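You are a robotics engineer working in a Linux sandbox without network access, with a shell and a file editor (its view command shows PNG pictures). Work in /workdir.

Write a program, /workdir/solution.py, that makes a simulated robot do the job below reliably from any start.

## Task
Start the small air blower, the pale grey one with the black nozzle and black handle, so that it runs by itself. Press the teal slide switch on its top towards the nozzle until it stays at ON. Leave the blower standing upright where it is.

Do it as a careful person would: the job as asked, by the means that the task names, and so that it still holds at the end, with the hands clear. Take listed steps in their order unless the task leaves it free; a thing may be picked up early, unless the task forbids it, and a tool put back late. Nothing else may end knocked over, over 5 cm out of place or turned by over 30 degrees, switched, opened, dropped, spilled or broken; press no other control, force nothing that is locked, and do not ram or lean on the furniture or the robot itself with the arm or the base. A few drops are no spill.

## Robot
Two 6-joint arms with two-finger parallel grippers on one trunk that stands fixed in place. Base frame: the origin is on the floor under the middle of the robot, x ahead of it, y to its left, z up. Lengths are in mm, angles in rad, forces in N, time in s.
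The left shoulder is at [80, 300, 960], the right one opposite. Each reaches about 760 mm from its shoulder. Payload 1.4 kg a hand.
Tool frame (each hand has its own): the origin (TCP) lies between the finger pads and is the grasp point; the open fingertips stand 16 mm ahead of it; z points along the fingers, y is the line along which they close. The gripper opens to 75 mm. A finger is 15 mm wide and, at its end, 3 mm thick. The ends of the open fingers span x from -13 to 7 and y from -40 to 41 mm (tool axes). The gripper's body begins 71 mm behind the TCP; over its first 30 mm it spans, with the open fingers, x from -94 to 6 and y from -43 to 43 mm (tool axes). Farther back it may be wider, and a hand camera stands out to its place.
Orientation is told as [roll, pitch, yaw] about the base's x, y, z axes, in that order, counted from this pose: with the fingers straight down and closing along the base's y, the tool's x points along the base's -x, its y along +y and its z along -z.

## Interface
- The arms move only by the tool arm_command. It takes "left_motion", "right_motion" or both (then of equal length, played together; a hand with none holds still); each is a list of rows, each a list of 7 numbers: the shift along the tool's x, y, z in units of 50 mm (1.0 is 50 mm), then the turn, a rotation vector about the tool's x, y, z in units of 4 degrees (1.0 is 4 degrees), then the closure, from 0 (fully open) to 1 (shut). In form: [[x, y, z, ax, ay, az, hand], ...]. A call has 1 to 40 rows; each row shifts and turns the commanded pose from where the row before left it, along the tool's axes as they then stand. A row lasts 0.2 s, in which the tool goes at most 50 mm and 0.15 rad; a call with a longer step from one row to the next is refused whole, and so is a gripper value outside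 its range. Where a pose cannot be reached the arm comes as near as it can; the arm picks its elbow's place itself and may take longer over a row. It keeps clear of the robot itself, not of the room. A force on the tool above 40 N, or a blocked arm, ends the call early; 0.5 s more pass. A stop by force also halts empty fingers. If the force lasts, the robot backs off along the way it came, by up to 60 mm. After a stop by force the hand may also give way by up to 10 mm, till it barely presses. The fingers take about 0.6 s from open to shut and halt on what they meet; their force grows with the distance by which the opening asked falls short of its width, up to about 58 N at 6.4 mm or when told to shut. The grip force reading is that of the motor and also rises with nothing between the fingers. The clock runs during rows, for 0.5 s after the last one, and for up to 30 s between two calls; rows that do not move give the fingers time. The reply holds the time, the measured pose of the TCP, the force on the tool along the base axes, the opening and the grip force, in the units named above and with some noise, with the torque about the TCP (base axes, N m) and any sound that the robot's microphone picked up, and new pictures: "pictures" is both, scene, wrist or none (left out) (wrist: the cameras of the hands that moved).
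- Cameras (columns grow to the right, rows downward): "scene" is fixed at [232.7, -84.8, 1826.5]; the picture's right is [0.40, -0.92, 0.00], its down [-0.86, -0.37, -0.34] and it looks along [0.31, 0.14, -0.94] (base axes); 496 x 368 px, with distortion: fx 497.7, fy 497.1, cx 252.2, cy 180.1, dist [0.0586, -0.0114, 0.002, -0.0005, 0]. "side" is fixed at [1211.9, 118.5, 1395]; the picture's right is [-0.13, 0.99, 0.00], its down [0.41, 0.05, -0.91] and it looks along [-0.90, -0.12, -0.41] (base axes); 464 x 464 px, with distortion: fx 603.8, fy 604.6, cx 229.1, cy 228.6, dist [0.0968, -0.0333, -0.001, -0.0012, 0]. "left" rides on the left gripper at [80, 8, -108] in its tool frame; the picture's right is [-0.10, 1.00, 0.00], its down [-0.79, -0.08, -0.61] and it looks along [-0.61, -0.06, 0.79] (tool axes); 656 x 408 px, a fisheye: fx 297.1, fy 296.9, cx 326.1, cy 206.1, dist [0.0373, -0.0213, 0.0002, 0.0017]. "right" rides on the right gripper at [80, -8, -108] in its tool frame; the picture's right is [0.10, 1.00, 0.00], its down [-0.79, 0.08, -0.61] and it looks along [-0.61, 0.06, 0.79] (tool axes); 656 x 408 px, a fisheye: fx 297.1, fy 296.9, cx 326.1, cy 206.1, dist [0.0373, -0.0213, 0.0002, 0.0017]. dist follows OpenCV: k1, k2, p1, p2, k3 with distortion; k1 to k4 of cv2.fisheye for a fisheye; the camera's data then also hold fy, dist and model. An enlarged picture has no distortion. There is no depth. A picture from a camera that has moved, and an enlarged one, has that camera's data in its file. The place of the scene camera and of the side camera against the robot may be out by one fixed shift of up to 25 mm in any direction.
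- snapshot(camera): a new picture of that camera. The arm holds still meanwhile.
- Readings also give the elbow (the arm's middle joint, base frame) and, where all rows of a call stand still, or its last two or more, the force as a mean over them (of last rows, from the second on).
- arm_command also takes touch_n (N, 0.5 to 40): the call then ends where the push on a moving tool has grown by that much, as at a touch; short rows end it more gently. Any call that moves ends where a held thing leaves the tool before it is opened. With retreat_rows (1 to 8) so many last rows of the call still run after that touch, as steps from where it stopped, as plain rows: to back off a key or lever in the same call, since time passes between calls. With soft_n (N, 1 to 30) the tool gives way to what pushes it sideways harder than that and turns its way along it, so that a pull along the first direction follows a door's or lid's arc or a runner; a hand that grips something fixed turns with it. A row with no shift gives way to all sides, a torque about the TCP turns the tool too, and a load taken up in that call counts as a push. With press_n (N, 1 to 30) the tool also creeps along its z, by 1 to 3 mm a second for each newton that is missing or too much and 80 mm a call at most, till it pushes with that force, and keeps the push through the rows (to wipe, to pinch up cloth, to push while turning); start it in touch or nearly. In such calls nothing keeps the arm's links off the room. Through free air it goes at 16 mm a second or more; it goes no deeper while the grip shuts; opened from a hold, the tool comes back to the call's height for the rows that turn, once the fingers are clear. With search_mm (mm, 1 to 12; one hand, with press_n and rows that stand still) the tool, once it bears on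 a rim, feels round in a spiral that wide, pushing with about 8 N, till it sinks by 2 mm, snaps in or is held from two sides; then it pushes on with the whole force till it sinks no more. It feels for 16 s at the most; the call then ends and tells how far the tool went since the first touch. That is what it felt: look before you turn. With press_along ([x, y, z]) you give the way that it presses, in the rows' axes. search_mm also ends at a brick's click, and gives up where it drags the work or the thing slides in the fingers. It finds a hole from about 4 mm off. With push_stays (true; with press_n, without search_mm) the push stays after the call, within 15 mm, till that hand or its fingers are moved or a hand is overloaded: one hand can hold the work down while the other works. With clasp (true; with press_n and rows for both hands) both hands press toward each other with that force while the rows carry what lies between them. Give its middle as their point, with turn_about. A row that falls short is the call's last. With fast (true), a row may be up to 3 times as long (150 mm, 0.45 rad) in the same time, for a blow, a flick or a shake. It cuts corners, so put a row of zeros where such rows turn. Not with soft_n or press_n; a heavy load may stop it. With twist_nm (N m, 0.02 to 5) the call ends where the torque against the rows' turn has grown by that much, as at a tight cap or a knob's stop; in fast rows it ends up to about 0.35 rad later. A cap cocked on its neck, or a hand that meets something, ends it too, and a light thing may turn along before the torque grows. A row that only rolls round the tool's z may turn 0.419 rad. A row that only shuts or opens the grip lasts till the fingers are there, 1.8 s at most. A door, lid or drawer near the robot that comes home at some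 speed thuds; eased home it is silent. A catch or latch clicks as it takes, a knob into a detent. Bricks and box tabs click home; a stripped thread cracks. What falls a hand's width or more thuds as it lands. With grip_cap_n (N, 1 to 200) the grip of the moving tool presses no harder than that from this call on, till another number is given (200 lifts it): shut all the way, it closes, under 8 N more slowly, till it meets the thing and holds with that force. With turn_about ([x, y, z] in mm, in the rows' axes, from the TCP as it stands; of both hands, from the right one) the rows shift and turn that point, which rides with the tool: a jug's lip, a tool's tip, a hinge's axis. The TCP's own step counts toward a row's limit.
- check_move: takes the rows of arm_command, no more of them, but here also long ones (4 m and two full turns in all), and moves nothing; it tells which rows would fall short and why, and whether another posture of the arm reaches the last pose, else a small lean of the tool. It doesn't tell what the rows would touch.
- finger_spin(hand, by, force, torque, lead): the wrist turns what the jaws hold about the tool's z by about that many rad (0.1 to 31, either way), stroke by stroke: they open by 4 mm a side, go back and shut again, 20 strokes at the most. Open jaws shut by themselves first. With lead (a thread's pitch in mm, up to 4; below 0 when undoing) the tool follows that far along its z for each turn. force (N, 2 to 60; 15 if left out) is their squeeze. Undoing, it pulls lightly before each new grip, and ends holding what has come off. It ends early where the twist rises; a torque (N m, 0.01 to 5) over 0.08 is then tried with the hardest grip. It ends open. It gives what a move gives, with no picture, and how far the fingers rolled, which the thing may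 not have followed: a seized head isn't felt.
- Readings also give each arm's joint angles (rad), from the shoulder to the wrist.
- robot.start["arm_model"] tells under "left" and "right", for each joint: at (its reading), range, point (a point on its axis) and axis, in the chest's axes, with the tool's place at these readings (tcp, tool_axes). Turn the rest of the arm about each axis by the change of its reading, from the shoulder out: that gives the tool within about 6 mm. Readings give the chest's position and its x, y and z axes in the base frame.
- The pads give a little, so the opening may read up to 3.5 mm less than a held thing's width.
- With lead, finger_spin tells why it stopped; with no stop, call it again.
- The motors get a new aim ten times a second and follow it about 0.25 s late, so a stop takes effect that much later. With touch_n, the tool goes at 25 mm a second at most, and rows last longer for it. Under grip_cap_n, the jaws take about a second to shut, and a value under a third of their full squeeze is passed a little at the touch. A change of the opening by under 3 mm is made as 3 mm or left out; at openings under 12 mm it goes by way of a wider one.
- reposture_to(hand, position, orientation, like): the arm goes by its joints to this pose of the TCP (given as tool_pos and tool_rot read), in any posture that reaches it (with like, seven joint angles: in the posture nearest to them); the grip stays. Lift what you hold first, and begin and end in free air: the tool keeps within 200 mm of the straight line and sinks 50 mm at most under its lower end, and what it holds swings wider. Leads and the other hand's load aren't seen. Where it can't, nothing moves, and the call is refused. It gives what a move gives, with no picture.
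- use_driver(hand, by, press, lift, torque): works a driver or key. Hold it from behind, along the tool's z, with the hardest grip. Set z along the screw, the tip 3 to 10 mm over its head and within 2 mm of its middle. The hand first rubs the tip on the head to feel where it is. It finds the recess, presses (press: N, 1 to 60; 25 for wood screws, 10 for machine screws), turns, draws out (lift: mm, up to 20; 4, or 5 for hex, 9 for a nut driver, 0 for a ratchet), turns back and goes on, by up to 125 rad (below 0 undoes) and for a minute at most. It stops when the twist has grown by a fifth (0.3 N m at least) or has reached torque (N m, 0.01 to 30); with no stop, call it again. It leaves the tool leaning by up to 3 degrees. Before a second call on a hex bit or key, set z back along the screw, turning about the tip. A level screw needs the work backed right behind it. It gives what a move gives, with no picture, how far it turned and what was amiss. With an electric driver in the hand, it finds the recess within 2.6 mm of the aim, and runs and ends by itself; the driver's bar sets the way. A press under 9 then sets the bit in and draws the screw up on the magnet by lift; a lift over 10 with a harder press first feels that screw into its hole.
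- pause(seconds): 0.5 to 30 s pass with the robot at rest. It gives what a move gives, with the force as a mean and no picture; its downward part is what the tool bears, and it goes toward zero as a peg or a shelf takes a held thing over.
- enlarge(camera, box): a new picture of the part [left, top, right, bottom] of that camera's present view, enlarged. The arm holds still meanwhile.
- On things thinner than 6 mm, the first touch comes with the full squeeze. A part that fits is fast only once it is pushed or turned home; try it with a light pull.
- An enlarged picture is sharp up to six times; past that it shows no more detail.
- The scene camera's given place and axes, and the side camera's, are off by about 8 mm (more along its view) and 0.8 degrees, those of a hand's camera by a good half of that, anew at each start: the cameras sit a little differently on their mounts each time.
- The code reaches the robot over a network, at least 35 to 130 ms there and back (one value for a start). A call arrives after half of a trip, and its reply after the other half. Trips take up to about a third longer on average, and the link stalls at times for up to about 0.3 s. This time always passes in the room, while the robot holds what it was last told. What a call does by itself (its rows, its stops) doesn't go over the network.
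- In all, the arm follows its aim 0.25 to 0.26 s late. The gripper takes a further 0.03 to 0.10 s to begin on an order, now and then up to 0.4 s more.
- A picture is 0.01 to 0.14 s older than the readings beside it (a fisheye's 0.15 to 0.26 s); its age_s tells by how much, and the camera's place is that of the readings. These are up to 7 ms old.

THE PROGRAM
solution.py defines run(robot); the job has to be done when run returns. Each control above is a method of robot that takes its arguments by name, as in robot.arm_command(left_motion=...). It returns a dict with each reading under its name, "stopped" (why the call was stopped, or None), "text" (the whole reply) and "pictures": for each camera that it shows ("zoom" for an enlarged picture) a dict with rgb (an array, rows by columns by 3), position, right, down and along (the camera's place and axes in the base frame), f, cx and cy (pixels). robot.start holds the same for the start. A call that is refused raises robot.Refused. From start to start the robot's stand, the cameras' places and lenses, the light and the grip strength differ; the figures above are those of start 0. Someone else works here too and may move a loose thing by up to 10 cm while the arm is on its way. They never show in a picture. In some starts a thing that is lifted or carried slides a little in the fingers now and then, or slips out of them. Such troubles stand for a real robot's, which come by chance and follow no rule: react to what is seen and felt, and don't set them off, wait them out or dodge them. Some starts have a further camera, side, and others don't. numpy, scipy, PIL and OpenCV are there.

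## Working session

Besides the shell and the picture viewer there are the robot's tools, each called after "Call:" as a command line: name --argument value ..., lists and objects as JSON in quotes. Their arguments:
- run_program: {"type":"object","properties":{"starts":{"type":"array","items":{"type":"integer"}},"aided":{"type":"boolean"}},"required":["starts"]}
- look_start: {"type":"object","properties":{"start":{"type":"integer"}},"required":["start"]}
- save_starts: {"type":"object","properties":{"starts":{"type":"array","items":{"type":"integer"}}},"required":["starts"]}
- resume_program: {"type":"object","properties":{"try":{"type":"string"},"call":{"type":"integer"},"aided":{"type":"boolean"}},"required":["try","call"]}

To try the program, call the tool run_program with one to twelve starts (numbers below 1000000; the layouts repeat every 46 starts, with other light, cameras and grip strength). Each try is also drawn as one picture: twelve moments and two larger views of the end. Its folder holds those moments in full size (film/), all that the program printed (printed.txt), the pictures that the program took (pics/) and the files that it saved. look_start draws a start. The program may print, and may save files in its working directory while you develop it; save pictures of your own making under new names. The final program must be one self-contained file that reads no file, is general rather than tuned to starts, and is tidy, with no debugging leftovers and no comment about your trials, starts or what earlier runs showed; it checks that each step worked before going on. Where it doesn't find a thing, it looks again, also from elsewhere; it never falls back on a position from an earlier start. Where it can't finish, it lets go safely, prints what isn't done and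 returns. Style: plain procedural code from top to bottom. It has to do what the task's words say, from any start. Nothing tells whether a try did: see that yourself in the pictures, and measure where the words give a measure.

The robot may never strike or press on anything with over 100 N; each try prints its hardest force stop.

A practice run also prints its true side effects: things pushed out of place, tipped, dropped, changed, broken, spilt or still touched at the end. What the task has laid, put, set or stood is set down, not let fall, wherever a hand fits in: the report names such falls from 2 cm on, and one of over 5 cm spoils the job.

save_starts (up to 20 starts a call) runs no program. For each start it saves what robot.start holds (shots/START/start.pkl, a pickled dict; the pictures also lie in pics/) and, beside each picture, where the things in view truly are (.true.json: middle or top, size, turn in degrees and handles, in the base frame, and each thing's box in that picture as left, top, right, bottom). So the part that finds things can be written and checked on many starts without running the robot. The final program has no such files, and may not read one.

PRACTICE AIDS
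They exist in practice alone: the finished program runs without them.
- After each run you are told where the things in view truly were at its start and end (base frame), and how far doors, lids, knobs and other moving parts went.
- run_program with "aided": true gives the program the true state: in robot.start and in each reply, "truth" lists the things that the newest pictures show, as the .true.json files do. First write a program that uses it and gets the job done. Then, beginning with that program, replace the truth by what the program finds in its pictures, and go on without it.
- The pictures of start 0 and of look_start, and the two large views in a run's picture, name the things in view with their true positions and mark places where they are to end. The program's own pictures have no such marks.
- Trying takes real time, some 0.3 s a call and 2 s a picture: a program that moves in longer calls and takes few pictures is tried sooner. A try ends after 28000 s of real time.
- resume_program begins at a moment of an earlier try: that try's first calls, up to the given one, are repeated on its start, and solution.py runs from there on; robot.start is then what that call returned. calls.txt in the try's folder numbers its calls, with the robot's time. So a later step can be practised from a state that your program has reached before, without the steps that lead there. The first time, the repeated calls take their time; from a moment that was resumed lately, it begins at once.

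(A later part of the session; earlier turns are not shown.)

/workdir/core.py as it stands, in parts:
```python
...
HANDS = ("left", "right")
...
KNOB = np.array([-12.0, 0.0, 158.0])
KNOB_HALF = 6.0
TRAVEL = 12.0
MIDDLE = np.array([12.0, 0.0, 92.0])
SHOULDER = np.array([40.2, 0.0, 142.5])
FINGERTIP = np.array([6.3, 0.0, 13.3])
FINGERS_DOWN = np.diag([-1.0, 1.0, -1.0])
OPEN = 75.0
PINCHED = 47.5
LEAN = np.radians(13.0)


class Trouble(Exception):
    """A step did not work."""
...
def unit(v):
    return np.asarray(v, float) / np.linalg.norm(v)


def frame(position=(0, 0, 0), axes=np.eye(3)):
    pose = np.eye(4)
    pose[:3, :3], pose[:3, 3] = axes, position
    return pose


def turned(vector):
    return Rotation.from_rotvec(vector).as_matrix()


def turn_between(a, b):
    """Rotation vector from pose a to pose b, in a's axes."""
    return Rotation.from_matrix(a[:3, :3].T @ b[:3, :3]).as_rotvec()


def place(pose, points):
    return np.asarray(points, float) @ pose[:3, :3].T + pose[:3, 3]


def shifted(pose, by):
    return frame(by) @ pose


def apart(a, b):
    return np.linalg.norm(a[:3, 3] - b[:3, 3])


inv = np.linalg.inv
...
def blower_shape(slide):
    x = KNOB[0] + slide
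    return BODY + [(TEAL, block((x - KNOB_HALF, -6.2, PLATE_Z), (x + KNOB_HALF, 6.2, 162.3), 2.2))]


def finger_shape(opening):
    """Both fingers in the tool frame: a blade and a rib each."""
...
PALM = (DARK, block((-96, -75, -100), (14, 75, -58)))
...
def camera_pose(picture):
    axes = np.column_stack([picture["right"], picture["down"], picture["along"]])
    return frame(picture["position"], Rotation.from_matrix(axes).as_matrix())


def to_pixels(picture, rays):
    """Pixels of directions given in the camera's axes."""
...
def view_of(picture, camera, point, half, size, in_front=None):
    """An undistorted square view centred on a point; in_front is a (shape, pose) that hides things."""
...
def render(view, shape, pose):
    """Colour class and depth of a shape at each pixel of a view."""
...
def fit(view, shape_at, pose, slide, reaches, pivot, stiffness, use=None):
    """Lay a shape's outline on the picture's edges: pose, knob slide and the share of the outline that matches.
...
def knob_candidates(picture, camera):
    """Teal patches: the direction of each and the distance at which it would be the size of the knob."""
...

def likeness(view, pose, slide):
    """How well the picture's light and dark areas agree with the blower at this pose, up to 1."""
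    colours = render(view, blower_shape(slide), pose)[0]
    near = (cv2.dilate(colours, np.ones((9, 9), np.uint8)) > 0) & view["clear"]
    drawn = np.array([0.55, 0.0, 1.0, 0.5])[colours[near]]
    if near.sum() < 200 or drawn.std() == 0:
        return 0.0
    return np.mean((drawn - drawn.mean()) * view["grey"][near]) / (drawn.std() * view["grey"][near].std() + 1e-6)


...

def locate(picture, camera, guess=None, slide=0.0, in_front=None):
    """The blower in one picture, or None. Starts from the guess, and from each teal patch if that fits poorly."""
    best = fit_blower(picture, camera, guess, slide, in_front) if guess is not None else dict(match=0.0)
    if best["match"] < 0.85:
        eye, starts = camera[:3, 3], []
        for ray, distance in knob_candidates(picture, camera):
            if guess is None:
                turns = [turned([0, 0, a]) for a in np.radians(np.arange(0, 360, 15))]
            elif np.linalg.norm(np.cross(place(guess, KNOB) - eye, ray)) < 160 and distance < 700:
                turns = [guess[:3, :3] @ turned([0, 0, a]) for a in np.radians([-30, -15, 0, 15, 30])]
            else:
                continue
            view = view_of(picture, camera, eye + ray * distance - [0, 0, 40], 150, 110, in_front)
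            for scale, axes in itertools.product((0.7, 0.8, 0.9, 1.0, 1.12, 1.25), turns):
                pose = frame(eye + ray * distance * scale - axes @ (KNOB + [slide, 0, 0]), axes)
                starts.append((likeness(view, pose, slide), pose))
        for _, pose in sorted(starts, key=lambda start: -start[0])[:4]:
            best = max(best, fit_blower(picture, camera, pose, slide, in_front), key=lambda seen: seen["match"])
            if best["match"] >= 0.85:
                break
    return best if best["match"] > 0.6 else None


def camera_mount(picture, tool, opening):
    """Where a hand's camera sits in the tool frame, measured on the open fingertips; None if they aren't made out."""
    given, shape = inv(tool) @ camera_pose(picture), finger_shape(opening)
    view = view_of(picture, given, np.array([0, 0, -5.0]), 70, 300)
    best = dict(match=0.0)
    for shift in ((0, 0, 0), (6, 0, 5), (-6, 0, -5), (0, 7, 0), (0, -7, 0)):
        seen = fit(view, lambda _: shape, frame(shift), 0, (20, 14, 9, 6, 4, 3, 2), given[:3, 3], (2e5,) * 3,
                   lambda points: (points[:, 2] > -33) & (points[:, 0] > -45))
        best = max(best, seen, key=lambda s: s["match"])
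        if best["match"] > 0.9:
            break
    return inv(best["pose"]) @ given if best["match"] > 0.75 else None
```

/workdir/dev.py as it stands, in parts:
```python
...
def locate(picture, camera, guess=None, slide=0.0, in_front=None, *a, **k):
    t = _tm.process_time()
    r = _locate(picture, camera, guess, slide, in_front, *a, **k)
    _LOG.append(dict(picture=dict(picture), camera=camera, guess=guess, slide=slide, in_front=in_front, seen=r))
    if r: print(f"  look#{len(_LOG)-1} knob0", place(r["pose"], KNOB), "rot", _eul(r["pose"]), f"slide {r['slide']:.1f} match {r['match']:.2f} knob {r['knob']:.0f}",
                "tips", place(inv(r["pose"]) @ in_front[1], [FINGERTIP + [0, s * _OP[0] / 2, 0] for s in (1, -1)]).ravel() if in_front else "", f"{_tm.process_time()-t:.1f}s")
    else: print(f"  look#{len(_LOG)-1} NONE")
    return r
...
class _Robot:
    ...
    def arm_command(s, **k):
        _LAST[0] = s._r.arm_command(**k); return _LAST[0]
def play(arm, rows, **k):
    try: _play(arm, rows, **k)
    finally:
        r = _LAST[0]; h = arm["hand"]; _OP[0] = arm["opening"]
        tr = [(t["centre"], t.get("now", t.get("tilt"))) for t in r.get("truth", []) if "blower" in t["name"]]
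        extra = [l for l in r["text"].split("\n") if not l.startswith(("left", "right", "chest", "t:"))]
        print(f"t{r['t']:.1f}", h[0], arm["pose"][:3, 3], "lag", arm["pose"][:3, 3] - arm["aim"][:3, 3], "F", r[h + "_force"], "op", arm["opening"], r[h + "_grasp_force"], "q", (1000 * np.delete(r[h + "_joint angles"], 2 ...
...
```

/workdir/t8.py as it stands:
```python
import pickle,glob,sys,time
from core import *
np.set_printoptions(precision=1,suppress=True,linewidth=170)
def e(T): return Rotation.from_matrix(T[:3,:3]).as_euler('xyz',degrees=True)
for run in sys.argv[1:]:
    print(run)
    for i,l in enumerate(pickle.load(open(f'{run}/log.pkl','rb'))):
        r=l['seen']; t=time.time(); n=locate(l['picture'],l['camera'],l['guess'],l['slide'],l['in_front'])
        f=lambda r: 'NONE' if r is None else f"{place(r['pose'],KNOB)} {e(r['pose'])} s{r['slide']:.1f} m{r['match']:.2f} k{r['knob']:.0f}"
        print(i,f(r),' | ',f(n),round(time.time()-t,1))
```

```bash
cd /workdir && python - <<'E'
s=open('core.py').read()
a=s.index('def likeness(')
b=s.index('def camera_mount(')
s=s[:a]+'''def likeness(view, pose):
    """How well the picture's light and dark areas agree with the blower at this pose, up to 1."""
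    colours = render(view, blower_shape(TRAVEL / 2), pose)[0]
    near = (cv2.dilate(colours, np.ones((9, 9), np.uint8)) > 0) & view["clear"]
    drawn = np.array([0.55, 0.0, 1.0, 0.5])[colours[near]]
    if near.sum() < 200 or drawn.std() == 0:
        return 0.0
    return np.mean((drawn - drawn.mean()) * view["grey"][near]) / (drawn.std() * view["grey"][near].std() + 1e-6)


def rough_slide(view, pose):
    """The place on its track, to a millimetre, at which the knob covers the most teal."""
    track = [KNOB + [x, 0, 0] for x in np.arange(-KNOB_HALF, TRAVEL + KNOB_HALF + 1)]
    x, y, z = place(inv(view["pose"]) @ pose, track).T
    teal = map_coordinates(view["teal"], np.array([y, x]) / z * view["f"] + (view["size"] - 1) / 2, order=1)
    return float(np.convolve(teal, np.ones(int(2 * KNOB_HALF + 1)), "valid").argmax())


def fit_blower(picture, camera, pose, in_front):
    """Refine a guess at the blower's pose. A fixed camera knows which way is up; a hand's camera less so."""
    stiffness = (3e3, 3e3, 1e3) if in_front else (1e6, 1e6, 1e3)
    view = view_of(picture, camera, place(pose, MIDDLE), 125, 160, in_front)
    rough = fit(view, blower_shape, pose, rough_slide(view, pose), (10, 8, 6, 4, 3), MIDDLE, stiffness)
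    if rough["match"] < 0.4:
        return dict(rough, match=0.0)
    pose = rough["pose"]
    view = view_of(picture, camera, place(pose, MIDDLE), 115, 340, in_front)
    return fit(view, blower_shape, pose, rough_slide(view, pose), (6, 4, 3, 2, 2), MIDDLE, stiffness)


def locate(picture, camera, guess=None, in_front=None):
    """The blower in one picture, or None. Starts from the guess, and from each teal patch if that fits poorly."""
    best = fit_blower(picture, camera, guess, in_front) if guess is not None else dict(match=0.0)
    if best["match"] < 0.8:
        eye, starts = camera[:3, 3], []
        for ray, distance in knob_candidates(picture, camera):
            if guess is None:
                turns = [turned([0, 0, a]) for a in np.radians(np.arange(0, 360, 15))]
            elif np.linalg.norm(np.cross(place(guess, KNOB) - eye, ray)) < 160 and distance < 700:
                turns = [guess[:3, :3] @ turned([0, 0, a]) for a in np.radians([-30, -15, 0, 15, 30])]
            else:
                continue
            view = view_of(picture, camera, eye + ray * distance - [0, 0, 40], 150, 110, in_front)
            for scale, axes in itertools.product((0.7, 0.8, 0.9, 1.0, 1.12, 1.25), turns):
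                pose = frame(eye + ray * distance * scale - axes @ (KNOB + [TRAVEL / 2, 0, 0]), axes)
                starts.append((likeness(view, pose), pose))
        for _, pose in sorted(starts, key=lambda start: -start[0])[:4]:
            best = max(best, fit_blower(picture, camera, pose, in_front), key=lambda seen: seen["match"])
            if best["match"] >= 0.8:
                break
    return best if best["match"] > 0.6 else None


'''+s[b:]
open('core.py','w').write(s)
E
cat > motion.py <<'E'


# ---------------------------------------------------------------- the arms

def tool_pose(reply, hand):
    axes = Rotation.from_euler("xyz", reply[hand + "_tool_rot"]).as_matrix() @ FINGERS_DOWN
    return frame(reply[hand + "_tool_pos"], axes)


def new_arm(robot, hand):
    """An arm's state: "aim" is the commanded pose and "pose" the one read; "blower" is in the frame of its readings."""
    home, opening = tool_pose(robot.start, hand), robot.start[hand + "_opening"]
    inwards = turned([0, 0, -0.7 * np.sign(home[1, 3])]) @ turned([0, -0.45, 0])
    return dict(robot=robot, hand=hand, home=home, lookout=frame(home[:3, 3] + [0, 0, 140], inwards @ FINGERS_DOWN),
                aim=home, pose=home, opening=opening, closure=0.0, blower=None, tries=0,
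                mount=camera_mount(robot.start["pictures"][hand], home, opening))


def play(arm, rows, **options):
    for i in range(0, len(rows), 40):
        motion = {arm["hand"] + "_motion": np.array(rows[i:i + 40], float).tolist()}
        reply = arm["robot"].arm_command(**motion, pictures="none", **options)
        arm["pose"], arm["opening"] = tool_pose(reply, arm["hand"]), reply[arm["hand"] + "_opening"]
        if reply["stopped"] or "out of reach" in reply["text"]:
            arm["aim"] = arm["pose"]
        if reply["stopped"]:
            raise Trouble(f"the {arm['hand']} arm stopped: {reply['stopped']}")


def move(arm, aim, step=25.0):
    """Lead the commanded pose to the aim on a straight line, by at most step mm a row."""
    start = arm["aim"]
    shift, turn = aim[:3, 3] - start[:3, 3], turn_between(start, aim)
    count = int(np.ceil(max(np.linalg.norm(shift) / step, np.linalg.norm(turn) / 0.1, 2)))
    rows = []
    for i in range(count):
        axes = start[:3, :3] @ turned(turn * i / count)
        rows.append([*(shift @ axes / count / 50), *(np.degrees(turn) / count / 4), arm["closure"]])
    arm["aim"] = aim
    play(arm, rows + [[0] * 6 + [arm["closure"]]])


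def lead(arm, goal, step):
    """The soft joints trail, so lead the commanded pose on by what the readings lack of the goal."""
    aim, pose = arm["aim"], arm["pose"]
    move(arm, frame(aim[:3, 3] + goal[:3, 3] - pose[:3, 3], aim[:3, :3] @ turned(turn_between(pose, goal))), step)


def set_opening(arm, opening, **options):
    """Open or close the fingers gently, by about 4 mm a row."""
    closure = 1 - opening / OPEN
    closures = np.linspace(arm["closure"], closure, int(abs(closure - arm["closure"]) * OPEN / 4) + 2)[1:]
    arm["closure"] = closure
    play(arm, [[0] * 6 + [c] for c in [*closures, closure, closure, closure]], **options)


def withdraw(arm):
    """Open the hand, lift it clear and take it back to where it started."""
    try:
        if arm["closure"] > 0:
            set_opening(arm, OPEN)
        if apart(arm["aim"], arm["home"]) > 1:
            move(arm, shifted(arm["aim"], (0, 0, 70)), 15)
            move(arm, arm["lookout"])
            move(arm, arm["home"])
    except (Trouble, arm["robot"].Refused) as trouble:
        print(f"The {arm['hand']} hand could not be taken back: {trouble}")


def ease(arm, pose):
    """1 if the arm takes a pose with the elbow well bent and no joint near its end, 0 or less if out of reach."""
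    start = arm["robot"].start
    model = start["arm_model"][arm["hand"]]
    ranges, at = np.array(model["range"]), np.array(model["at"])
    free = np.flatnonzero(ranges[:, 1] > ranges[:, 0])
    chest = frame(start["chest position"], np.transpose(start["chest axes"]))

    def unmet(angles):
        tool = chest
        for i, angle in zip(free, angles):
            point = np.array(model["point"][i])
            tool = tool @ frame(point, turned(unit(model["axis"][i]) * (angle - at[i]))) @ frame(-point)
        tool = tool @ frame(model["tcp"], np.transpose(model["tool_axes"]))
        return np.r_[tool[:3, 3] - pose[:3, 3], 200 * turn_between(tool, pose)]

    result = least_squares(unmet, at[free], bounds=ranges[free].T, max_nfev=25)
    elbow, room = result.x[2], np.abs(ranges[free] - result.x[:, None]).min()
    return min(1.0, elbow / 1.35, room / 0.35) - np.linalg.norm(result.fun)


# ---------------------------------------------------------------- looking

def look(arm):
    """The blower as this hand's camera sees it, or None."""
    picture = arm["robot"].snapshot(camera=arm["hand"])["pictures"][arm["hand"]]
    if arm["mount"] is None:
        arm["mount"] = camera_mount(picture, arm["pose"], arm["opening"])
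    camera = camera_pose(picture) if arm["mount"] is None else arm["pose"] @ arm["mount"]
    return locate(picture, camera, arm["blower"], (finger_shape(arm["opening"]) + [PALM], arm["pose"]))


def measure(arm, drift):
    """Measure the blower anew with the hand's camera; it has to stand within drift mm of where it was."""
    seen = look(arm) or look(arm)
    if not seen:
        raise Trouble("the hand's camera does not show the blower")
    if apart(arm["blower"] @ frame(KNOB), seen["pose"] @ frame(KNOB)) > drift:
        raise Trouble("the blower is no longer where it was")
    if seen["pose"][2, 2] < np.cos(np.radians(15)):
        raise Trouble("the blower does not stand upright")
    arm["blower"] = seen["pose"]
    return seen


def look_from_afar(robot, name):
    """The blower as a fixed camera sees it, or None: each teal patch is enlarged and tried."""
    picture = robot.snapshot(camera=name)["pictures"][name]
    camera = camera_pose(picture)
    height, width = picture["rgb"].shape[:2]
    patches = [(camera[:3, 3] + ray * distance, distance) for ray, distance in knob_candidates(picture, camera)]
    chest = np.array(robot.start["chest position"])
    for point, distance in sorted(patches, key=lambda patch: np.linalg.norm(patch[0] - chest))[:8]:
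        centre = to_pixels(picture, place(inv(camera), point - [0, 0, 50]))
        half = 120 * picture["f"] / distance
        box = np.clip([centre - half, centre + half], 0, [width, height]).astype(int).ravel().tolist()
        close_up = robot.enlarge(camera=name, box=box)["pictures"]["zoom"]
        seen = locate(close_up, camera_pose(close_up))
        if seen:
            return seen
    return None


def find_blower(robot, arms):
    """Try the fixed cameras, and failing that each hand's camera from its lookout."""
    for name in [name for name in robot.start["pictures"] if name not in HANDS]:
        seen = look_from_afar(robot, name)
        if seen:
            return seen
    for arm in arms:
        arm["blower"] = None
        move(arm, arm["lookout"])
        seen = look(arm)
        move(arm, arm["home"])
        if seen:
            return seen
    raise Trouble("no camera shows the blower")
E
cat > main.py <<'E'


# ---------------------------------------------------------------- the job

def pinch_pose(tilt, side, back=0.0, up=0.0):
    """The tool, in the blower's frame, whose front fingertip meets the shoulder as the rear one brings the knob to ON.

    The fingers reach in from one side of the blower, tilted from the vertical, and sit a little
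    to the rear to clear the knob; back and up set the tool off from there.
    """
    axes = turned([0, LEAN, 0]) @ turned([0, 0, side * np.pi / 2]) @ turned([0, -tilt, 0]) @ FINGERS_DOWN
    front_tip = FINGERTIP - [0, side * PINCHED / 2, 0]
    return frame(SHOULDER - axes @ front_tip + [-2.5, -side * back, up], axes)


def choose_pinch(arms, blower):
    """The arm, tilt and side with which the knob is reached most easily; an arm that has had its try counts less."""
    def merit(arm, tilt, side):
        score = ease(arm, blower @ pinch_pose(tilt, side))
        if score > 0:
            score = min(score, ease(arm, blower @ pinch_pose(tilt, side, *STANDOFF)))
        return score * (1 - 0.1 * abs(tilt - 0.9)) * 0.85 ** arm["tries"] if score > 0.25 else 0.0

    choices = itertools.product(arms, np.radians(np.arange(20, 81, 10)), (1, -1))
    choice = max(choices, key=lambda choice: merit(*choice))
    if not merit(*choice):
        raise Trouble("the blower is out of reach")
    return choice


def approach(arm, tilt, side):
    """Bring the open hand over the blower in stages, measuring anew at each. Gives the pinch to be made."""
    move(arm, arm["lookout"])
    move(arm, arm["blower"] @ pinch_pose(tilt, side, *STANDOFF))
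    measure(arm, np.inf)
    _, tilt, side = choose_pinch([arm], arm["blower"])
    for back, up in ((90, 65), (45, 50), (0, 38)):
        goal = arm["blower"] @ pinch_pose(tilt, side, back, up)
        lead(arm, goal, 15)
        if apart(arm["pose"], goal) > 30:
            raise Trouble(f"the {arm['hand']} arm does not get to its place")
        measure(arm, 25)
    if arm["mount"] is None:
        raise Trouble("the hand's camera does not make out the fingertips")
    return pinch_pose(tilt, side)


def fingertips(arm, opening):
    """Where the rear and the front fingertip are, in the blower's frame, at an opening."""
    tips = place(inv(arm["blower"]) @ arm["pose"], [FINGERTIP + [0, s * opening / 2, 0] for s in (1, -1)])
    return tips[np.argsort(tips[:, 0])]


def straddle(arm, pinch):
    """Lower the open fingers until one is behind the knob and the other ahead of the shoulder; tell if they are.

    They stay above the knob for as long as they are not lined up.
    """
    for _ in range(18):
        hand = inv(arm["blower"]) @ arm["pose"]
        lack = place(pinch, FINGERTIP) - place(hand, FINGERTIP)
        height, askew = -lack[2], np.linalg.norm(turn_between(hand, pinch)) > np.radians(1.5)
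        floor = 0 if np.hypot(*lack[:2]) < 2.2 and not (askew and height > 10) else 13
        lack[2] = -np.clip(height - floor, 0, max(4, height / 2.5))
        axes = pinch[:3, :3] if height > 10 else hand[:3, :3]
        lead(arm, arm["blower"] @ frame(place(hand, FINGERTIP) + lack - axes @ FINGERTIP, axes), 2.5)

        knob_rear = KNOB[0] + measure(arm, 10)["slide"] - KNOB_HALF
        (rear, front), (_, front_shut) = fingertips(arm, OPEN), fingertips(arm, PINCHED)
        if rear[2] < KNOB_TOP + 2 and (rear[0] > knob_rear - 0.5 or front[0] < SHOULDER[0] + 4):
            return False
        if rear[2] < KNOB_TOP - 4 and front_shut[2] < SHOULDER[2] + 1.7 and max(abs(rear[1]), abs(front[1])) < 3:
            return True
    return False


def slide_knob(arm, pinch):
    """Pinch the knob to ON, let go, rise, and see that it has stayed there."""
    for _ in range(3):
        if straddle(arm, pinch):
            set_opening(arm, PINCHED - 1.5, grip_cap_n=12)
            set_opening(arm, OPEN)
        move(arm, shifted(arm["aim"], (0, 0, 45)), 8)
        seen = measure(arm, 25)
        if seen["slide"] > TRAVEL - 1.2 and seen["knob"] > 12:
            return
    raise Trouble("the knob is not at ON")


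def run(robot):
    arms = [new_arm(robot, hand) for hand in HANDS]
    for _ in range(6):
        try:
            blower = find_blower(robot, arms)["pose"]
            arm, tilt, side = choose_pinch(arms, blower)
            arm["blower"] = blower
            arm["tries"] += 1
            pinch = approach(arm, tilt, side)
            slide_knob(arm, pinch)
            withdraw(arm)
            if find_blower(robot, arms)["slide"] < TRAVEL - 4:
                raise Trouble("the knob has not stayed at ON")
            print("Done: the blower stands upright with its switch at ON.")
            return
        except (Trouble, robot.Refused) as trouble:
            print(f"Backing off: {trouble}.")
            for arm in arms:
                withdraw(arm)
    print("Not done: the blower has not been seen standing with its switch at ON.")
E
python - <<'E'
s=open('/workdir/core.py').read()
s=s.replace('''KNOB_HALF = 6.0
''','''KNOB_HALF = 6.0
KNOB_TOP = 162.3
''').replace('(x + KNOB_HALF, 6.2, 162.3)','(x + KNOB_HALF, 6.2, KNOB_TOP)').replace('''LEAN = np.radians(13.0)
''','''LEAN = np.radians(13.0)
STANDOFF = (110.0, 75.0)
''')
open('/workdir/core.py','w').write(s)
s=open('/workdir/dev.py').read()
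s=s.replace('guess=None, slide=0.0, in_front=None','guess=None, in_front=None').replace('guess, slide, in_front, *a','guess, in_front, *a').replace('slide=slide, in_front','slide=0, in_front')
s=s.replace('l.startswith(("left", "right", "chest", "t:"))','l.startswith(("left_", "right_", "left joints", "right joints", "chest", "t:"))')
open('/workdir/dev.py','w').write(s)
s=open('/workdir/t8.py').read().replace("l['guess'],l['slide'],","l['guess'],")
open('/workdir/t8.py','w').write(s)
E
python t8.py runs/008_start0 runs/008_start1; cat core.py motion.py main.py dev.py > solution.py
```

```text
runs/008_start0
0 [605.9  -8.3 931.8] [  0.   -0.  -89.4] s-0.3 m0.81 k40  |  [606.   -8.2 931.5] [  0.   -0.  -89.4] s-0.2 m0.82 k47 0.3
1 [626.2  10.1 920.8] [ -1.8   3.2 -91.1] s-0.2 m0.66 k29  |  [624.5  10.1 921.1] [  0.8   3.  -92.7] s0.1 m0.83 k28 0.2
2 [629.4   8.6 920. ] [ -1.8   3.1 -92. ] s-1.7 m0.70 k24  |  [625.8   9.1 920.6] [ -0.5   2.8 -93.2] s-0.7 m0.82 k30 0.1
3 [625.3  12.4 922.1] [ -1.7   2.8 -92.1] s0.1 m0.80 k32  |  [624.6  12.4 922.3] [  0.    2.5 -93.6] s-0.4 m0.86 k29 0.2
4 [626.6  14.4 921.7] [ -2.2   2.7 -92.5] s-1.2 m0.71 k19  |  [623.9  14.7 922.4] [  0.3   2.6 -93.6] s-0.3 m0.80 k35 0.2
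5 [623.6  16.5 922.2] [ -0.8   2.6 -93.1] s-1.5 m0.83 k14  |  [622.6  16.5 922.5] [  0.2   2.5 -93.7] s-0.4 m0.94 k34 0.2
6 [623.   16.7 922.4] [ -0.2   2.7 -93.4] s0.4 m0.85 k14  |  [622.3  16.8 922.6] [  0.5   2.6 -93.8] s-0.3 m0.94 k40 0.2
7 [622.7  16.  922.3] [  0.5   2.9 -93.3] s0.5 m0.85 k12  |  [622.8  16.  922.3] [  0.4   2.9 -93.5] s-0.6 m0.92 k39 0.2
8 [622.2  16.5 922.5] [  0.7   2.9 -93.4] s0.4 m0.82 k9  |  [622.1  16.5 922.5] [  0.7   2.9 -93.3] s-0.5 m0.92 k39 0.2
9 [621.8  15.7 922.7] [  1.4   2.9 -93.5] s-1.4 m0.81 k11  |  [622.2  15.7 922.5] [  0.8   2.9 -93.4] s-0.4 m0.88 k40 0.2
10 [620.9  16.2 922.7] [  2.1   2.9 -93.2] s-1.4 m0.83 k15  |  [621.2  16.2 922.7] [  1.6   2.9 -93.4] s-0.6 m0.89 k29 0.2
11 [624.1  17.8 922.1] [ -2.2   2.8 -91.9] s11.5 m0.82 k23  |  [622.9  17.9 922.5] [ -0.6   2.5 -93.9] s11.7 m0.85 k41 0.2
12 [606.   -7.4 931.8] [  0.    0.  -89.3] s12.1 m0.80 k36  |  [606.   -7.4 931.4] [  0.   -0.  -89.3] s12.0 m0.82 k47 0.4
runs/008_start1
0 [633.1  65.2 933.3] [  0.    0.1 -89.9] s0.4 m0.95 k30  |  [632.8  65.3 934.1] [  0.    0.1 -89.9] s0.3 m0.96 k36 0.5
1 [616.3  60.9 924.3] [  0.5   0.6 -86. ] s0.3 m0.68 k37  |  [618.9  60.9 923.7] [  1.4  -0.2 -89.8] s0.3 m0.78 k36 1.1
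2 [617.8  60.1 924.1] [ -0.    0.3 -86.2] s0.2 m0.65 k33  |  [620.5  60.1 923.6] [  0.   -0.4 -90.1] s-0.0 m0.77 k28 1.1
3 [619.5  63.2 924.5] [ -0.3   0.2 -86.8] s-0.1 m0.72 k34  |  [620.   63.2 924.5] [  0.9  -0.2 -89.2] s-0.1 m0.79 k39 1.1
4 [621.6  62.  923.8] [ -1.1  -0.3 -89.1] s-0.1 m0.87 k24  |  [621.2  62.2 923.9] [ -0.1  -0.4 -89.9] s0.0 m0.94 k35 0.2
5 [621.2  62.1 922.1] [ -1.3  -0.2 -89. ] s-0.0 m0.85 k26  |  [620.3  62.2 922.4] [  0.6  -0.  -89.6] s0.2 m0.95 k38 0.2
6 [621.   61.5 923.1] [ -0.9  -0.2 -89.2] s0.2 m0.83 k19  |  [620.4  61.7 923.3] [  0.6  -0.1 -89.9] s0.2 m0.94 k39 0.2
7 [620.4  60.8 923. ] [ -0.9  -0.1 -89.3] s0.1 m0.84 k24  |  [619.9  60.9 923.2] [  0.6  -0.  -90. ] s0.2 m0.94 k38 0.2
8 [620.5  61.3 923.1] [  0.4  -0.  -89.7] s0.6 m0.84 k23  |  [619.8  61.4 923.1] [  1.1  -0.  -89.9] s0.2 m0.95 k35 0.2
9 [619.3  60.1 923.5] [  1.5   0.1 -90.1] s0.2 m0.86 k20  |  [619.2  60.2 923.5] [  1.3  -0.  -90. ] s0.3 m0.94 k34 0.2
10 [618.9  61.1 924.6] [  1.8  -0.  -89.5] s12.5 m0.86 k21  |  [618.7  61.2 924.7] [  2.2  -0.1 -90.1] s12.3 m0.95 k37 0.2
11 [632.9  66.  933.6] [  0.    0.1 -90.1] s12.8 m0.95 k28  |  [632.7  66.1 934.1] [  0.    0.1 -90.1] s12.7 m0.96 k38 0.4
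```

Call:
run_program --starts '[0,1,2,3,4,5,6,7,9,10,11,12]' --aided true

```text
start 0: the program ran to its end; ended at 43 s after 32 calls; force stops 0; side effects: none; picture: runs/009_start0/film.png
truly, at the start (base frame, mm): blower switch middle [620.0, 12.0, 918.0], slid to 0.0 (shut 0.0, open 12.0); air blower middle [620.0, -23.0, 837.0], turned -90.0 degrees; large clear cup middle [795.0, -240.0, 819.0], turned -90.0 degrees; paper cup middle [795.0, -355.0, 794.0], turned -90.0 degrees; magenta paint cup middle [780.0, 496.0, 813.0], turned -90.0 degrees; paper cup middle [780.0, 496.0, 794.0], turned -90.0 degrees
truly, at the end (base frame, mm): blower switch middle [620.0, 2.0, 918.0], slid to 12.0 (shut 0.0, open 12.0); air blower middle [620.0, -21.0, 837.0], turned -90.0 degrees; large clear cup middle [795.0, -240.0, 819.0], turned -90.0 degrees; paper cup middle [795.0, -355.0, 794.0], turned -90.0 degrees; magenta paint cup middle [780.0, 496.0, 813.0], turned -90.0 degrees; paper cup middle [780.0, 496.0, 794.0], turned -90.0 degrees
truly, parts that move: blower switch slides from 0 (shut) to 12 (open) mm: 0 at the start, 0 to 12 on the way, 12 at the end
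[621.6  16.3 922. ] rot [  0.9   2.8 -93.3] slide -0.4 match 0.90 knob 38 tips [-20.5   0.2 162.4  52.8  -0.3 146.4] 0.2s
t23.4 r [610.6 -12.3 925.2] lag [-0.2 -2.5  3.2] F [-4.8, -3.5, 0.1] op 75.0 0.1 q [ 553  740 1367   21 1974  538] [([620.0, 12.0, 918.0], 0.0), ([620.0, -23.0, 837.0], 0)] 
  look#8 knob0 [621.6  16.2 921.7] rot [  0.9   2.8 -93.5] slide -0.3 match 0.89 knob 38 tips [-22.3  -0.9 158.9  51.1  -1.1 143.2] 0.2s
t24.9 r [611.2 -12.1 923.6] lag [-0.7 -2.2  4.8] F [-6.7, -4.1, 0.1] op 75.0 0.1 q [ 553  744 1367   16 1974  538] [([620.0, 12.0, 918.0], 0.0), ([620.0, -23.0, 837.0], 0)] 
  look#9 knob0 [621.8  16.1 921.8] rot [  1.1   2.8 -93.5] slide -0.3 match 0.87 knob 38 tips [-22.6  -0.5 157.2  50.7  -0.8 141.5] 0.2s
t26.3 r [611.7 -11.8 922.9] lag [-0.8 -1.5  5.6] F [-3.8, -1.9, 0.8] op 75.0 0.0 q [ 553  747 1367   12 1974  538] [([620.0, 12.0, 918.0], 0.0), ([620.0, -23.0, 837.0], 0)] 
  look#10 knob0 [621.5  15.9 921.9] rot [  1.2   2.8 -93.5] slide -0.2 match 0.89 knob 40 tips [-23.    0.2 156.5  50.3  -0.1 140.6] 0.2s
STRADDLE True [-23.    0.2 156.5  50.3  -0.1 140.6] [ -9.6   0.2 153.6  36.8  -0.  143.5]
t29.7 r [613.3 -12.7 923.7] lag [ 0.8 -2.4  6.4] F [-0.9, -0.8, 2.6] op 48.0 12.9 q [ 553  750 1358   14 1986  536] [([620.0, 2.0, 918.0], 12.0), ([620.0, -21.0, 837.0], 0)] 
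t32.7 r [613.3 -11.6 923.8] lag [ 0.8 -1.3  6.5] F [-1.7, -1.4, 0.5] op 75.0 0.1 q [ 553  750 1358   12 1983  539] [([620.0, 2.0, 918.0], 12.0), ([620.0, -21.0, 837.0], 0)] 
t34.7 r [612.6 -12.4 949.5] lag [  0.1  -2.1 -12.8] F [-2.8, -1.4, -3.5] op 75.0 0.0 q [ 553  733 1264  150 1981  538] [([620.0, 2.0, 918.0], 12.0), ([620.0, -21.0, 837.0], 0)] 
  look#11 knob0 [621.6  18.8 923. ] rot [  1.4   2.7 -93.9] slide 11.8 match 0.81 knob 39 tips [-20.7   1.9 181.3  52.8   1.3 166.6] 0.3s
t36.8 r [ 614.9  -11.3 1023.4] lag [ 2.4 -1.  -8.9] F [-2.1, -2.2, -2.3] op 75.0 0.0 q [ 553  724  988  428 1979  538] [([620.0, 2.0, 918.0], 12.0), ([620.0, -21.0, 837.0], 0)] 
t40.6 r [ 397.8 -299.  1022.4] lag [ 0.5  0.8 -3. ] F [-0.2, 1.0, -0.9] op 75.0 0.0 q [ -61   86 1573 1157 1274 -702] [([620.0, 2.0, 918.0], 12.0), ([620.0, -21.0, 837.0], 0)] 
t43.1 r [ 395.8 -300.1  888.5] lag [-1.5 -0.3  3.1] F [-3.8, -1.4, -0.5] op 75.0 0.1 q [   0  456 1628 1056 1571   -9] [([620.0, 2.0, 918.0], 12.0), ([620.0, -21.0, 837.0], 0)] 
  look#12 knob0 [605.8  -6.2 931.5] rot [  0.   -0.  -89.2] slide 12.1 match 0.81 knob 44 tips  0.5s
Done: the blower stands upright with its switch at ON.

start 1: the program ran to its end; ended at 48 s after 36 calls; force stops 0; side effects: none; picture: runs/009_start1/film.png
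truly, at the start (base frame, mm): blower switch middle [620.0, 62.0, 918.0], slid to 0.0 (shut 0.0, open 12.0); air blower middle [620.0, 27.0, 837.0], turned -90.0 degrees; paper cup middle [795.0, -305.0, 794.0], turned -90.0 degrees; large clear cup middle [795.0, -190.0, 819.0], turned -90.0 degrees
truly, at the end (base frame, mm): blower switch middle [620.0, 51.0, 918.0], slid to 12.0 (shut 0.0, open 12.0); air blower middle [619.0, 28.0, 837.0], turned -91.0 degrees; paper cup middle [795.0, -305.0, 794.0], turned -90.0 degrees; large clear cup middle [795.0, -190.0, 819.0], turned -90.0 degrees
truly, parts that move: blower switch slides from 0 (shut) to 12 (open) mm: 0 at the start, 0 to 12 on the way, 12 at the end
37.0], 0)] 
  look#9 knob0 [617.3  58.8 923.5] rot [  2.   -0.  -90.1] slide 0.2 match 0.95 knob 37 tips [-22.2   0.3 165.6  51.1   0.7 148.8] 0.2s
t28.0 l [607.1  29.8 928.4] lag [1.5 0.5 8.6] F [0.7, -0.4, 1.7] op 75.2 0.1 q [ 628  750 1494 -283 2243   16] [([620.0, 62.0, 918.0], 0.0), ([620.0, 27.0, 837.0], 0)] 
  look#10 knob0 [617.7  58.6 923.5] rot [  1.6  -0.  -90.3] slide 0.1 match 0.95 knob 38 tips [-22.2  -0.2 161.5  51.1   0.3 144.7] 0.2s
t29.4 l [607.2  29.7 924.8] lag [1.5 0.5 9. ] F [0.6, 0.1, 3.0] op 75.2 0.0 q [ 628  757 1497 -293 2244   16] [([620.0, 62.0, 918.0], 0.0), ([620.0, 27.0, 837.0], 0)] 
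  look#11 knob0 [617.8  58.6 923.3] rot [  1.3  -0.  -90.3] slide 0.1 match 0.93 knob 34 tips [-22.1  -0.3 158.1  51.2   0.3 141.3] 0.2s
t30.8 l [607.5  29.8 923.1] lag [1.8 0.6 9.2] F [0.9, 0.2, 1.8] op 75.2 0.0 q [ 628  761 1499 -298 2244   16] [([620.0, 62.0, 918.0], 0.0), ([620.0, 27.0, 837.0], 0)] 
  look#12 knob0 [617.8  58.9 923.3] rot [  1.7   0.  -90.1] slide 0.2 match 0.91 knob 30 tips [-22.   -0.  156.4  51.4   0.4 139.6] 0.2s
STRADDLE True [-21.9  -0.  156.3  51.3   0.4 139.6] [ -8.5   0.1 153.3  37.9   0.3 142.7]
t34.5 l [607.5  29.3 922.6] lag [1.8 0.1 8.7] F [-2.1, 2.0, 1.6] op 48.8 14.3 q [ 630  763 1503 -309 2248   12] [([620.0, 50.0, 918.0], 12.0), ([620.0, 27.0, 837.0], 0)] 
t37.5 l [607.3  29.2 923. ] lag [ 1.6 -0.   9.1] F [-1.7, 1.0, 2.4] op 74.4 0.1 q [ 630  763 1503 -312 2250   12] [([620.0, 51.0, 918.0], 12.0), ([620.0, 28.0, 837.0], 0)] 
t39.4 l [605.3  30.9 945.9] lag [ -0.4   1.7 -13. ] F [0.7, -0.6, -3.3] op 74.8 0.1 q [ 630  723 1449 -182 2250   12] [([620.0, 51.0, 918.0], 12.0), ([619.0, 28.0, 837.0], 0)] 
  look#13 knob0 [617.5  60.6 925. ] rot [  2.   -0.1 -90.5] slide 12.1 match 0.94 knob 38 tips [-21.1  -1.4 178.1  51.4  -0.9 159.8] 0.2s
t41.4 l [ 606.3   30.1 1014.3] lag [  0.6   0.9 -14.6] F [0.6, 1.2, -2.6] op 74.8 0.1 q [ 630  660 1272   61 2248   12] [([620.0, 51.0, 918.0], 12.0), ([619.0, 28.0, 837.0], 0)] 
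t45.0 l [ 396.6  298.4 1025. ] lag [-1.3  0.1 -1.1] F [-2.9, -0.8, -3.3] op 74.8 0.1 q [ -61   70 1580 1152 1267 -707] [([620.0, 51.0, 918.0], 12.0), ([619.0, 28.0, 837.0], 0)] 
t47.5 l [394.6 298.8 886.2] lag [-3.3  0.5  0.1] F [-4.9, 0.4, -0.6] op 74.8 0.2 q [   2  454 1641 1045 1564  -12] [([620.0, 51.0, 918.0], 12.0), ([619.0, 28.0, 837.0], 0)] 
  look#14 knob0 [632.5  66.3 934.2] rot [  0.    0.1 -90.5] slide 12.6 match 0.97 knob 39 tips  0.4s
Done: the blower stands upright with its switch at ON.

start 2: the program ran to its end; ended at 51 s after 42 calls; force stops 0; side effects: none; picture: runs/009_start2/film.png
truly, at the start (base frame, mm): blower switch middle [570.0, 62.0, 918.0], slid to 0.0 (shut 0.0, open 12.0); air blower middle [570.0, 27.0, 837.0], turned -90.0 degrees; paper cup middle [745.0, -305.0, 794.0], turned -90.0 degrees; large clear cup middle [745.0, -190.0, 819.0], turned -90.0 degrees; magenta paint cup middle [730.0, 546.0, 813.0], turned -90.0 degrees; paper cup middle [730.0, 546.0, 794.0], turned -90.0 degrees; sponge middle [745.0, -60.0, 776.0]
truly, at the end (base frame, mm): blower switch middle [567.0, 56.0, 918.0], slid to 12.0 (shut 0.0, open 12.0); air blower middle [565.0, 33.0, 837.0], turned -95.0 degrees; paper cup middle [745.0, -305.0, 794.0], turned -90.0 degrees; large clear cup middle [745.0, -190.0, 819.0], turned -90.0 degrees; toothpick middle [779.0, 191.0, 761.0], turned -94.0 degrees; magenta paint cup middle [730.0, 546.0, 813.0], turned -90.0 degrees; paper cup middle [730.0, 546.0, 794.0], turned -90.0 degrees; sponge middle [745.0, -60.0, 776.0]
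truly, parts that move: blower switch slides from 0 (shut) to 12 (open) mm: 0 at the start, 0 to 12 on the way, 12 at the end
2 knob0 [566.4  55.3 927.9] rot [  3.5  -0.7 -91.9] slide 0.2 match 0.90 knob 34 tips [-22.8   3.  155.9  50.4   1.  139.8] 0.2s
t30.8 l [559.8  25.4 929.2] lag [ 3.9 -2.6  6.6] F [3.1, -2.6, 2.0] op 74.9 0.0 q [ 661  637 1504   58 2192  178] [([570.0, 62.0, 918.0], 0.0), ([570.0, 27.0, 837.0], 0)] 
  look#13 knob0 [566.   54.2 927.9] rot [  3.6  -0.7 -92. ] slide 0.2 match 0.91 knob 36 tips [-22.    3.5 154.7  51.2   1.9 139.3] 0.2s
t32.3 l [559.8  24.8 928.8] lag [ 6.5 -3.3  6.4] F [4.6, -4.5, 1.7] op 74.9 0.0 q [ 663  635 1517   38 2196  180] [([570.0, 62.0, 918.0], 0.0), ([570.0, 27.0, 837.0], 0)] 
  look#14 knob0 [565.9  53.6 928. ] rot [  3.4  -0.7 -92.1] slide -0.0 match 0.92 knob 32 tips [-22.    3.6 154.   51.4   2.3 139.1] 0.2s
t33.8 l [558.2  24.3 929.3] lag [ 7.8 -4.1  7. ] F [3.6, -2.5, -0.2] op 74.9 0.2 q [ 667  632 1524   35 2197  185] [([570.0, 62.0, 918.0], 0.0), ([570.0, 27.0, 837.0], 0)] 
  look#15 knob0 [565.8  53.6 928.4] rot [  3.4  -0.7 -92.1] slide -0.0 match 0.92 knob 34 tips [-21.5   2.  154.1  52.    1.  139.4] 0.2s
STRADDLE True [-21.5   2.  154.1  52.    1.  139.4] [ -8.    1.8 151.4  38.6   1.2 142.1]
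t37.5 l [556.3  25.9 928.9] lag [ 5.9 -2.5  6.6] F [2.3, -2.2, 1.4] op 48.6 13.4 q [ 667  628 1527   42 2204  183] [([569.0, 52.0, 918.0], 12.0), ([569.0, 29.0, 837.0], 0)] 
t40.4 l [556.   24.1 927.6] lag [ 5.6 -4.3  5.3] F [2.3, -1.4, -0.2] op 74.5 0.1 q [ 667  627 1531   40 2192  190] [([568.0, 54.0, 918.0], 12.0), ([567.0, 31.0, 837.0], 0)] 
t42.4 l [549.4  28.6 955.6] lag [ -1.    0.2 -11.7] F [-0.5, 1.3, -2.8] op 74.5 0.1 q [ 668  586 1452  206 2192  188] [([567.0, 56.0, 918.0], 12.0), ([565.0, 33.0, 837.0], 0)] 
  look#16 knob0 [566.1  60.4 928.6] rot [  3.   -0.9 -97. ] slide 11.9 match 0.84 knob 31 tips [-17.5  -6.1 181.2  54.9  -1.9 164.3] 0.2s
t44.5 l [ 551.9   27.4 1026.8] lag [  1.5  -1.  -10.5] F [-0.8, 1.7, -3.3] op 74.5 0.0 q [ 667  567 1199  473 2190  187] [([567.0, 56.0, 918.0], 12.0), ([565.0, 33.0, 837.0], 0)] 
t47.9 l [ 398.8  299.1 1025.1] lag [-0.9  0.9 -1. ] F [-3.1, -1.0, -3.0] op 74.5 0.1 q [ -61   79 1571 1154 1272 -707] [([567.0, 56.0, 918.0], 12.0), ([565.0, 33.0, 837.0], 0)] 
t50.5 l [398.4 298.1 889.1] lag [-1.3 -0.1  3. ] F [-4.6, 0.7, -0.5] op 74.5 0.0 q [   3  452 1630 1042 1564  -10] [([567.0, 56.0, 918.0], 12.0), ([565.0, 33.0, 837.0], 0)] 
  look#17 knob0 [561.7  83.5 941.9] rot [  0.    0.1 -93.8] slide 12.5 match 0.95 knob 58 tips  0.4s
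Done: the blower stands upright with its switch at ON.

start 3: the program ran to its end; ended at 47 s after 34 calls; force stops 0; side effects: none; picture: runs/009_start3/film.png
truly, at the start (base frame, mm): blower switch middle [520.0, 12.0, 918.0], slid to 0.0 (shut 0.0, open 12.0); large clear cup middle [695.0, -240.0, 819.0], turned -90.0 degrees; paper cup middle [695.0, -355.0, 794.0], turned -90.0 degrees; air blower middle [520.0, -23.0, 837.0], turned -90.0 degrees; magenta paint cup middle [680.0, 496.0, 813.0], turned -90.0 degrees; paper cup middle [680.0, 496.0, 794.0], turned -90.0 degrees; sponge middle [695.0, -110.0, 776.0]; plastic cup middle [800.0, -350.0, 807.0], turned -90.0 degrees; teal paint cup middle [684.0, 595.0, 813.0], turned -90.0 degrees; paper cup middle [684.0, 596.0, 794.0], turned -90.0 degrees; white paint cup middle [830.0, -250.0, 807.0], turned -90.0 degrees
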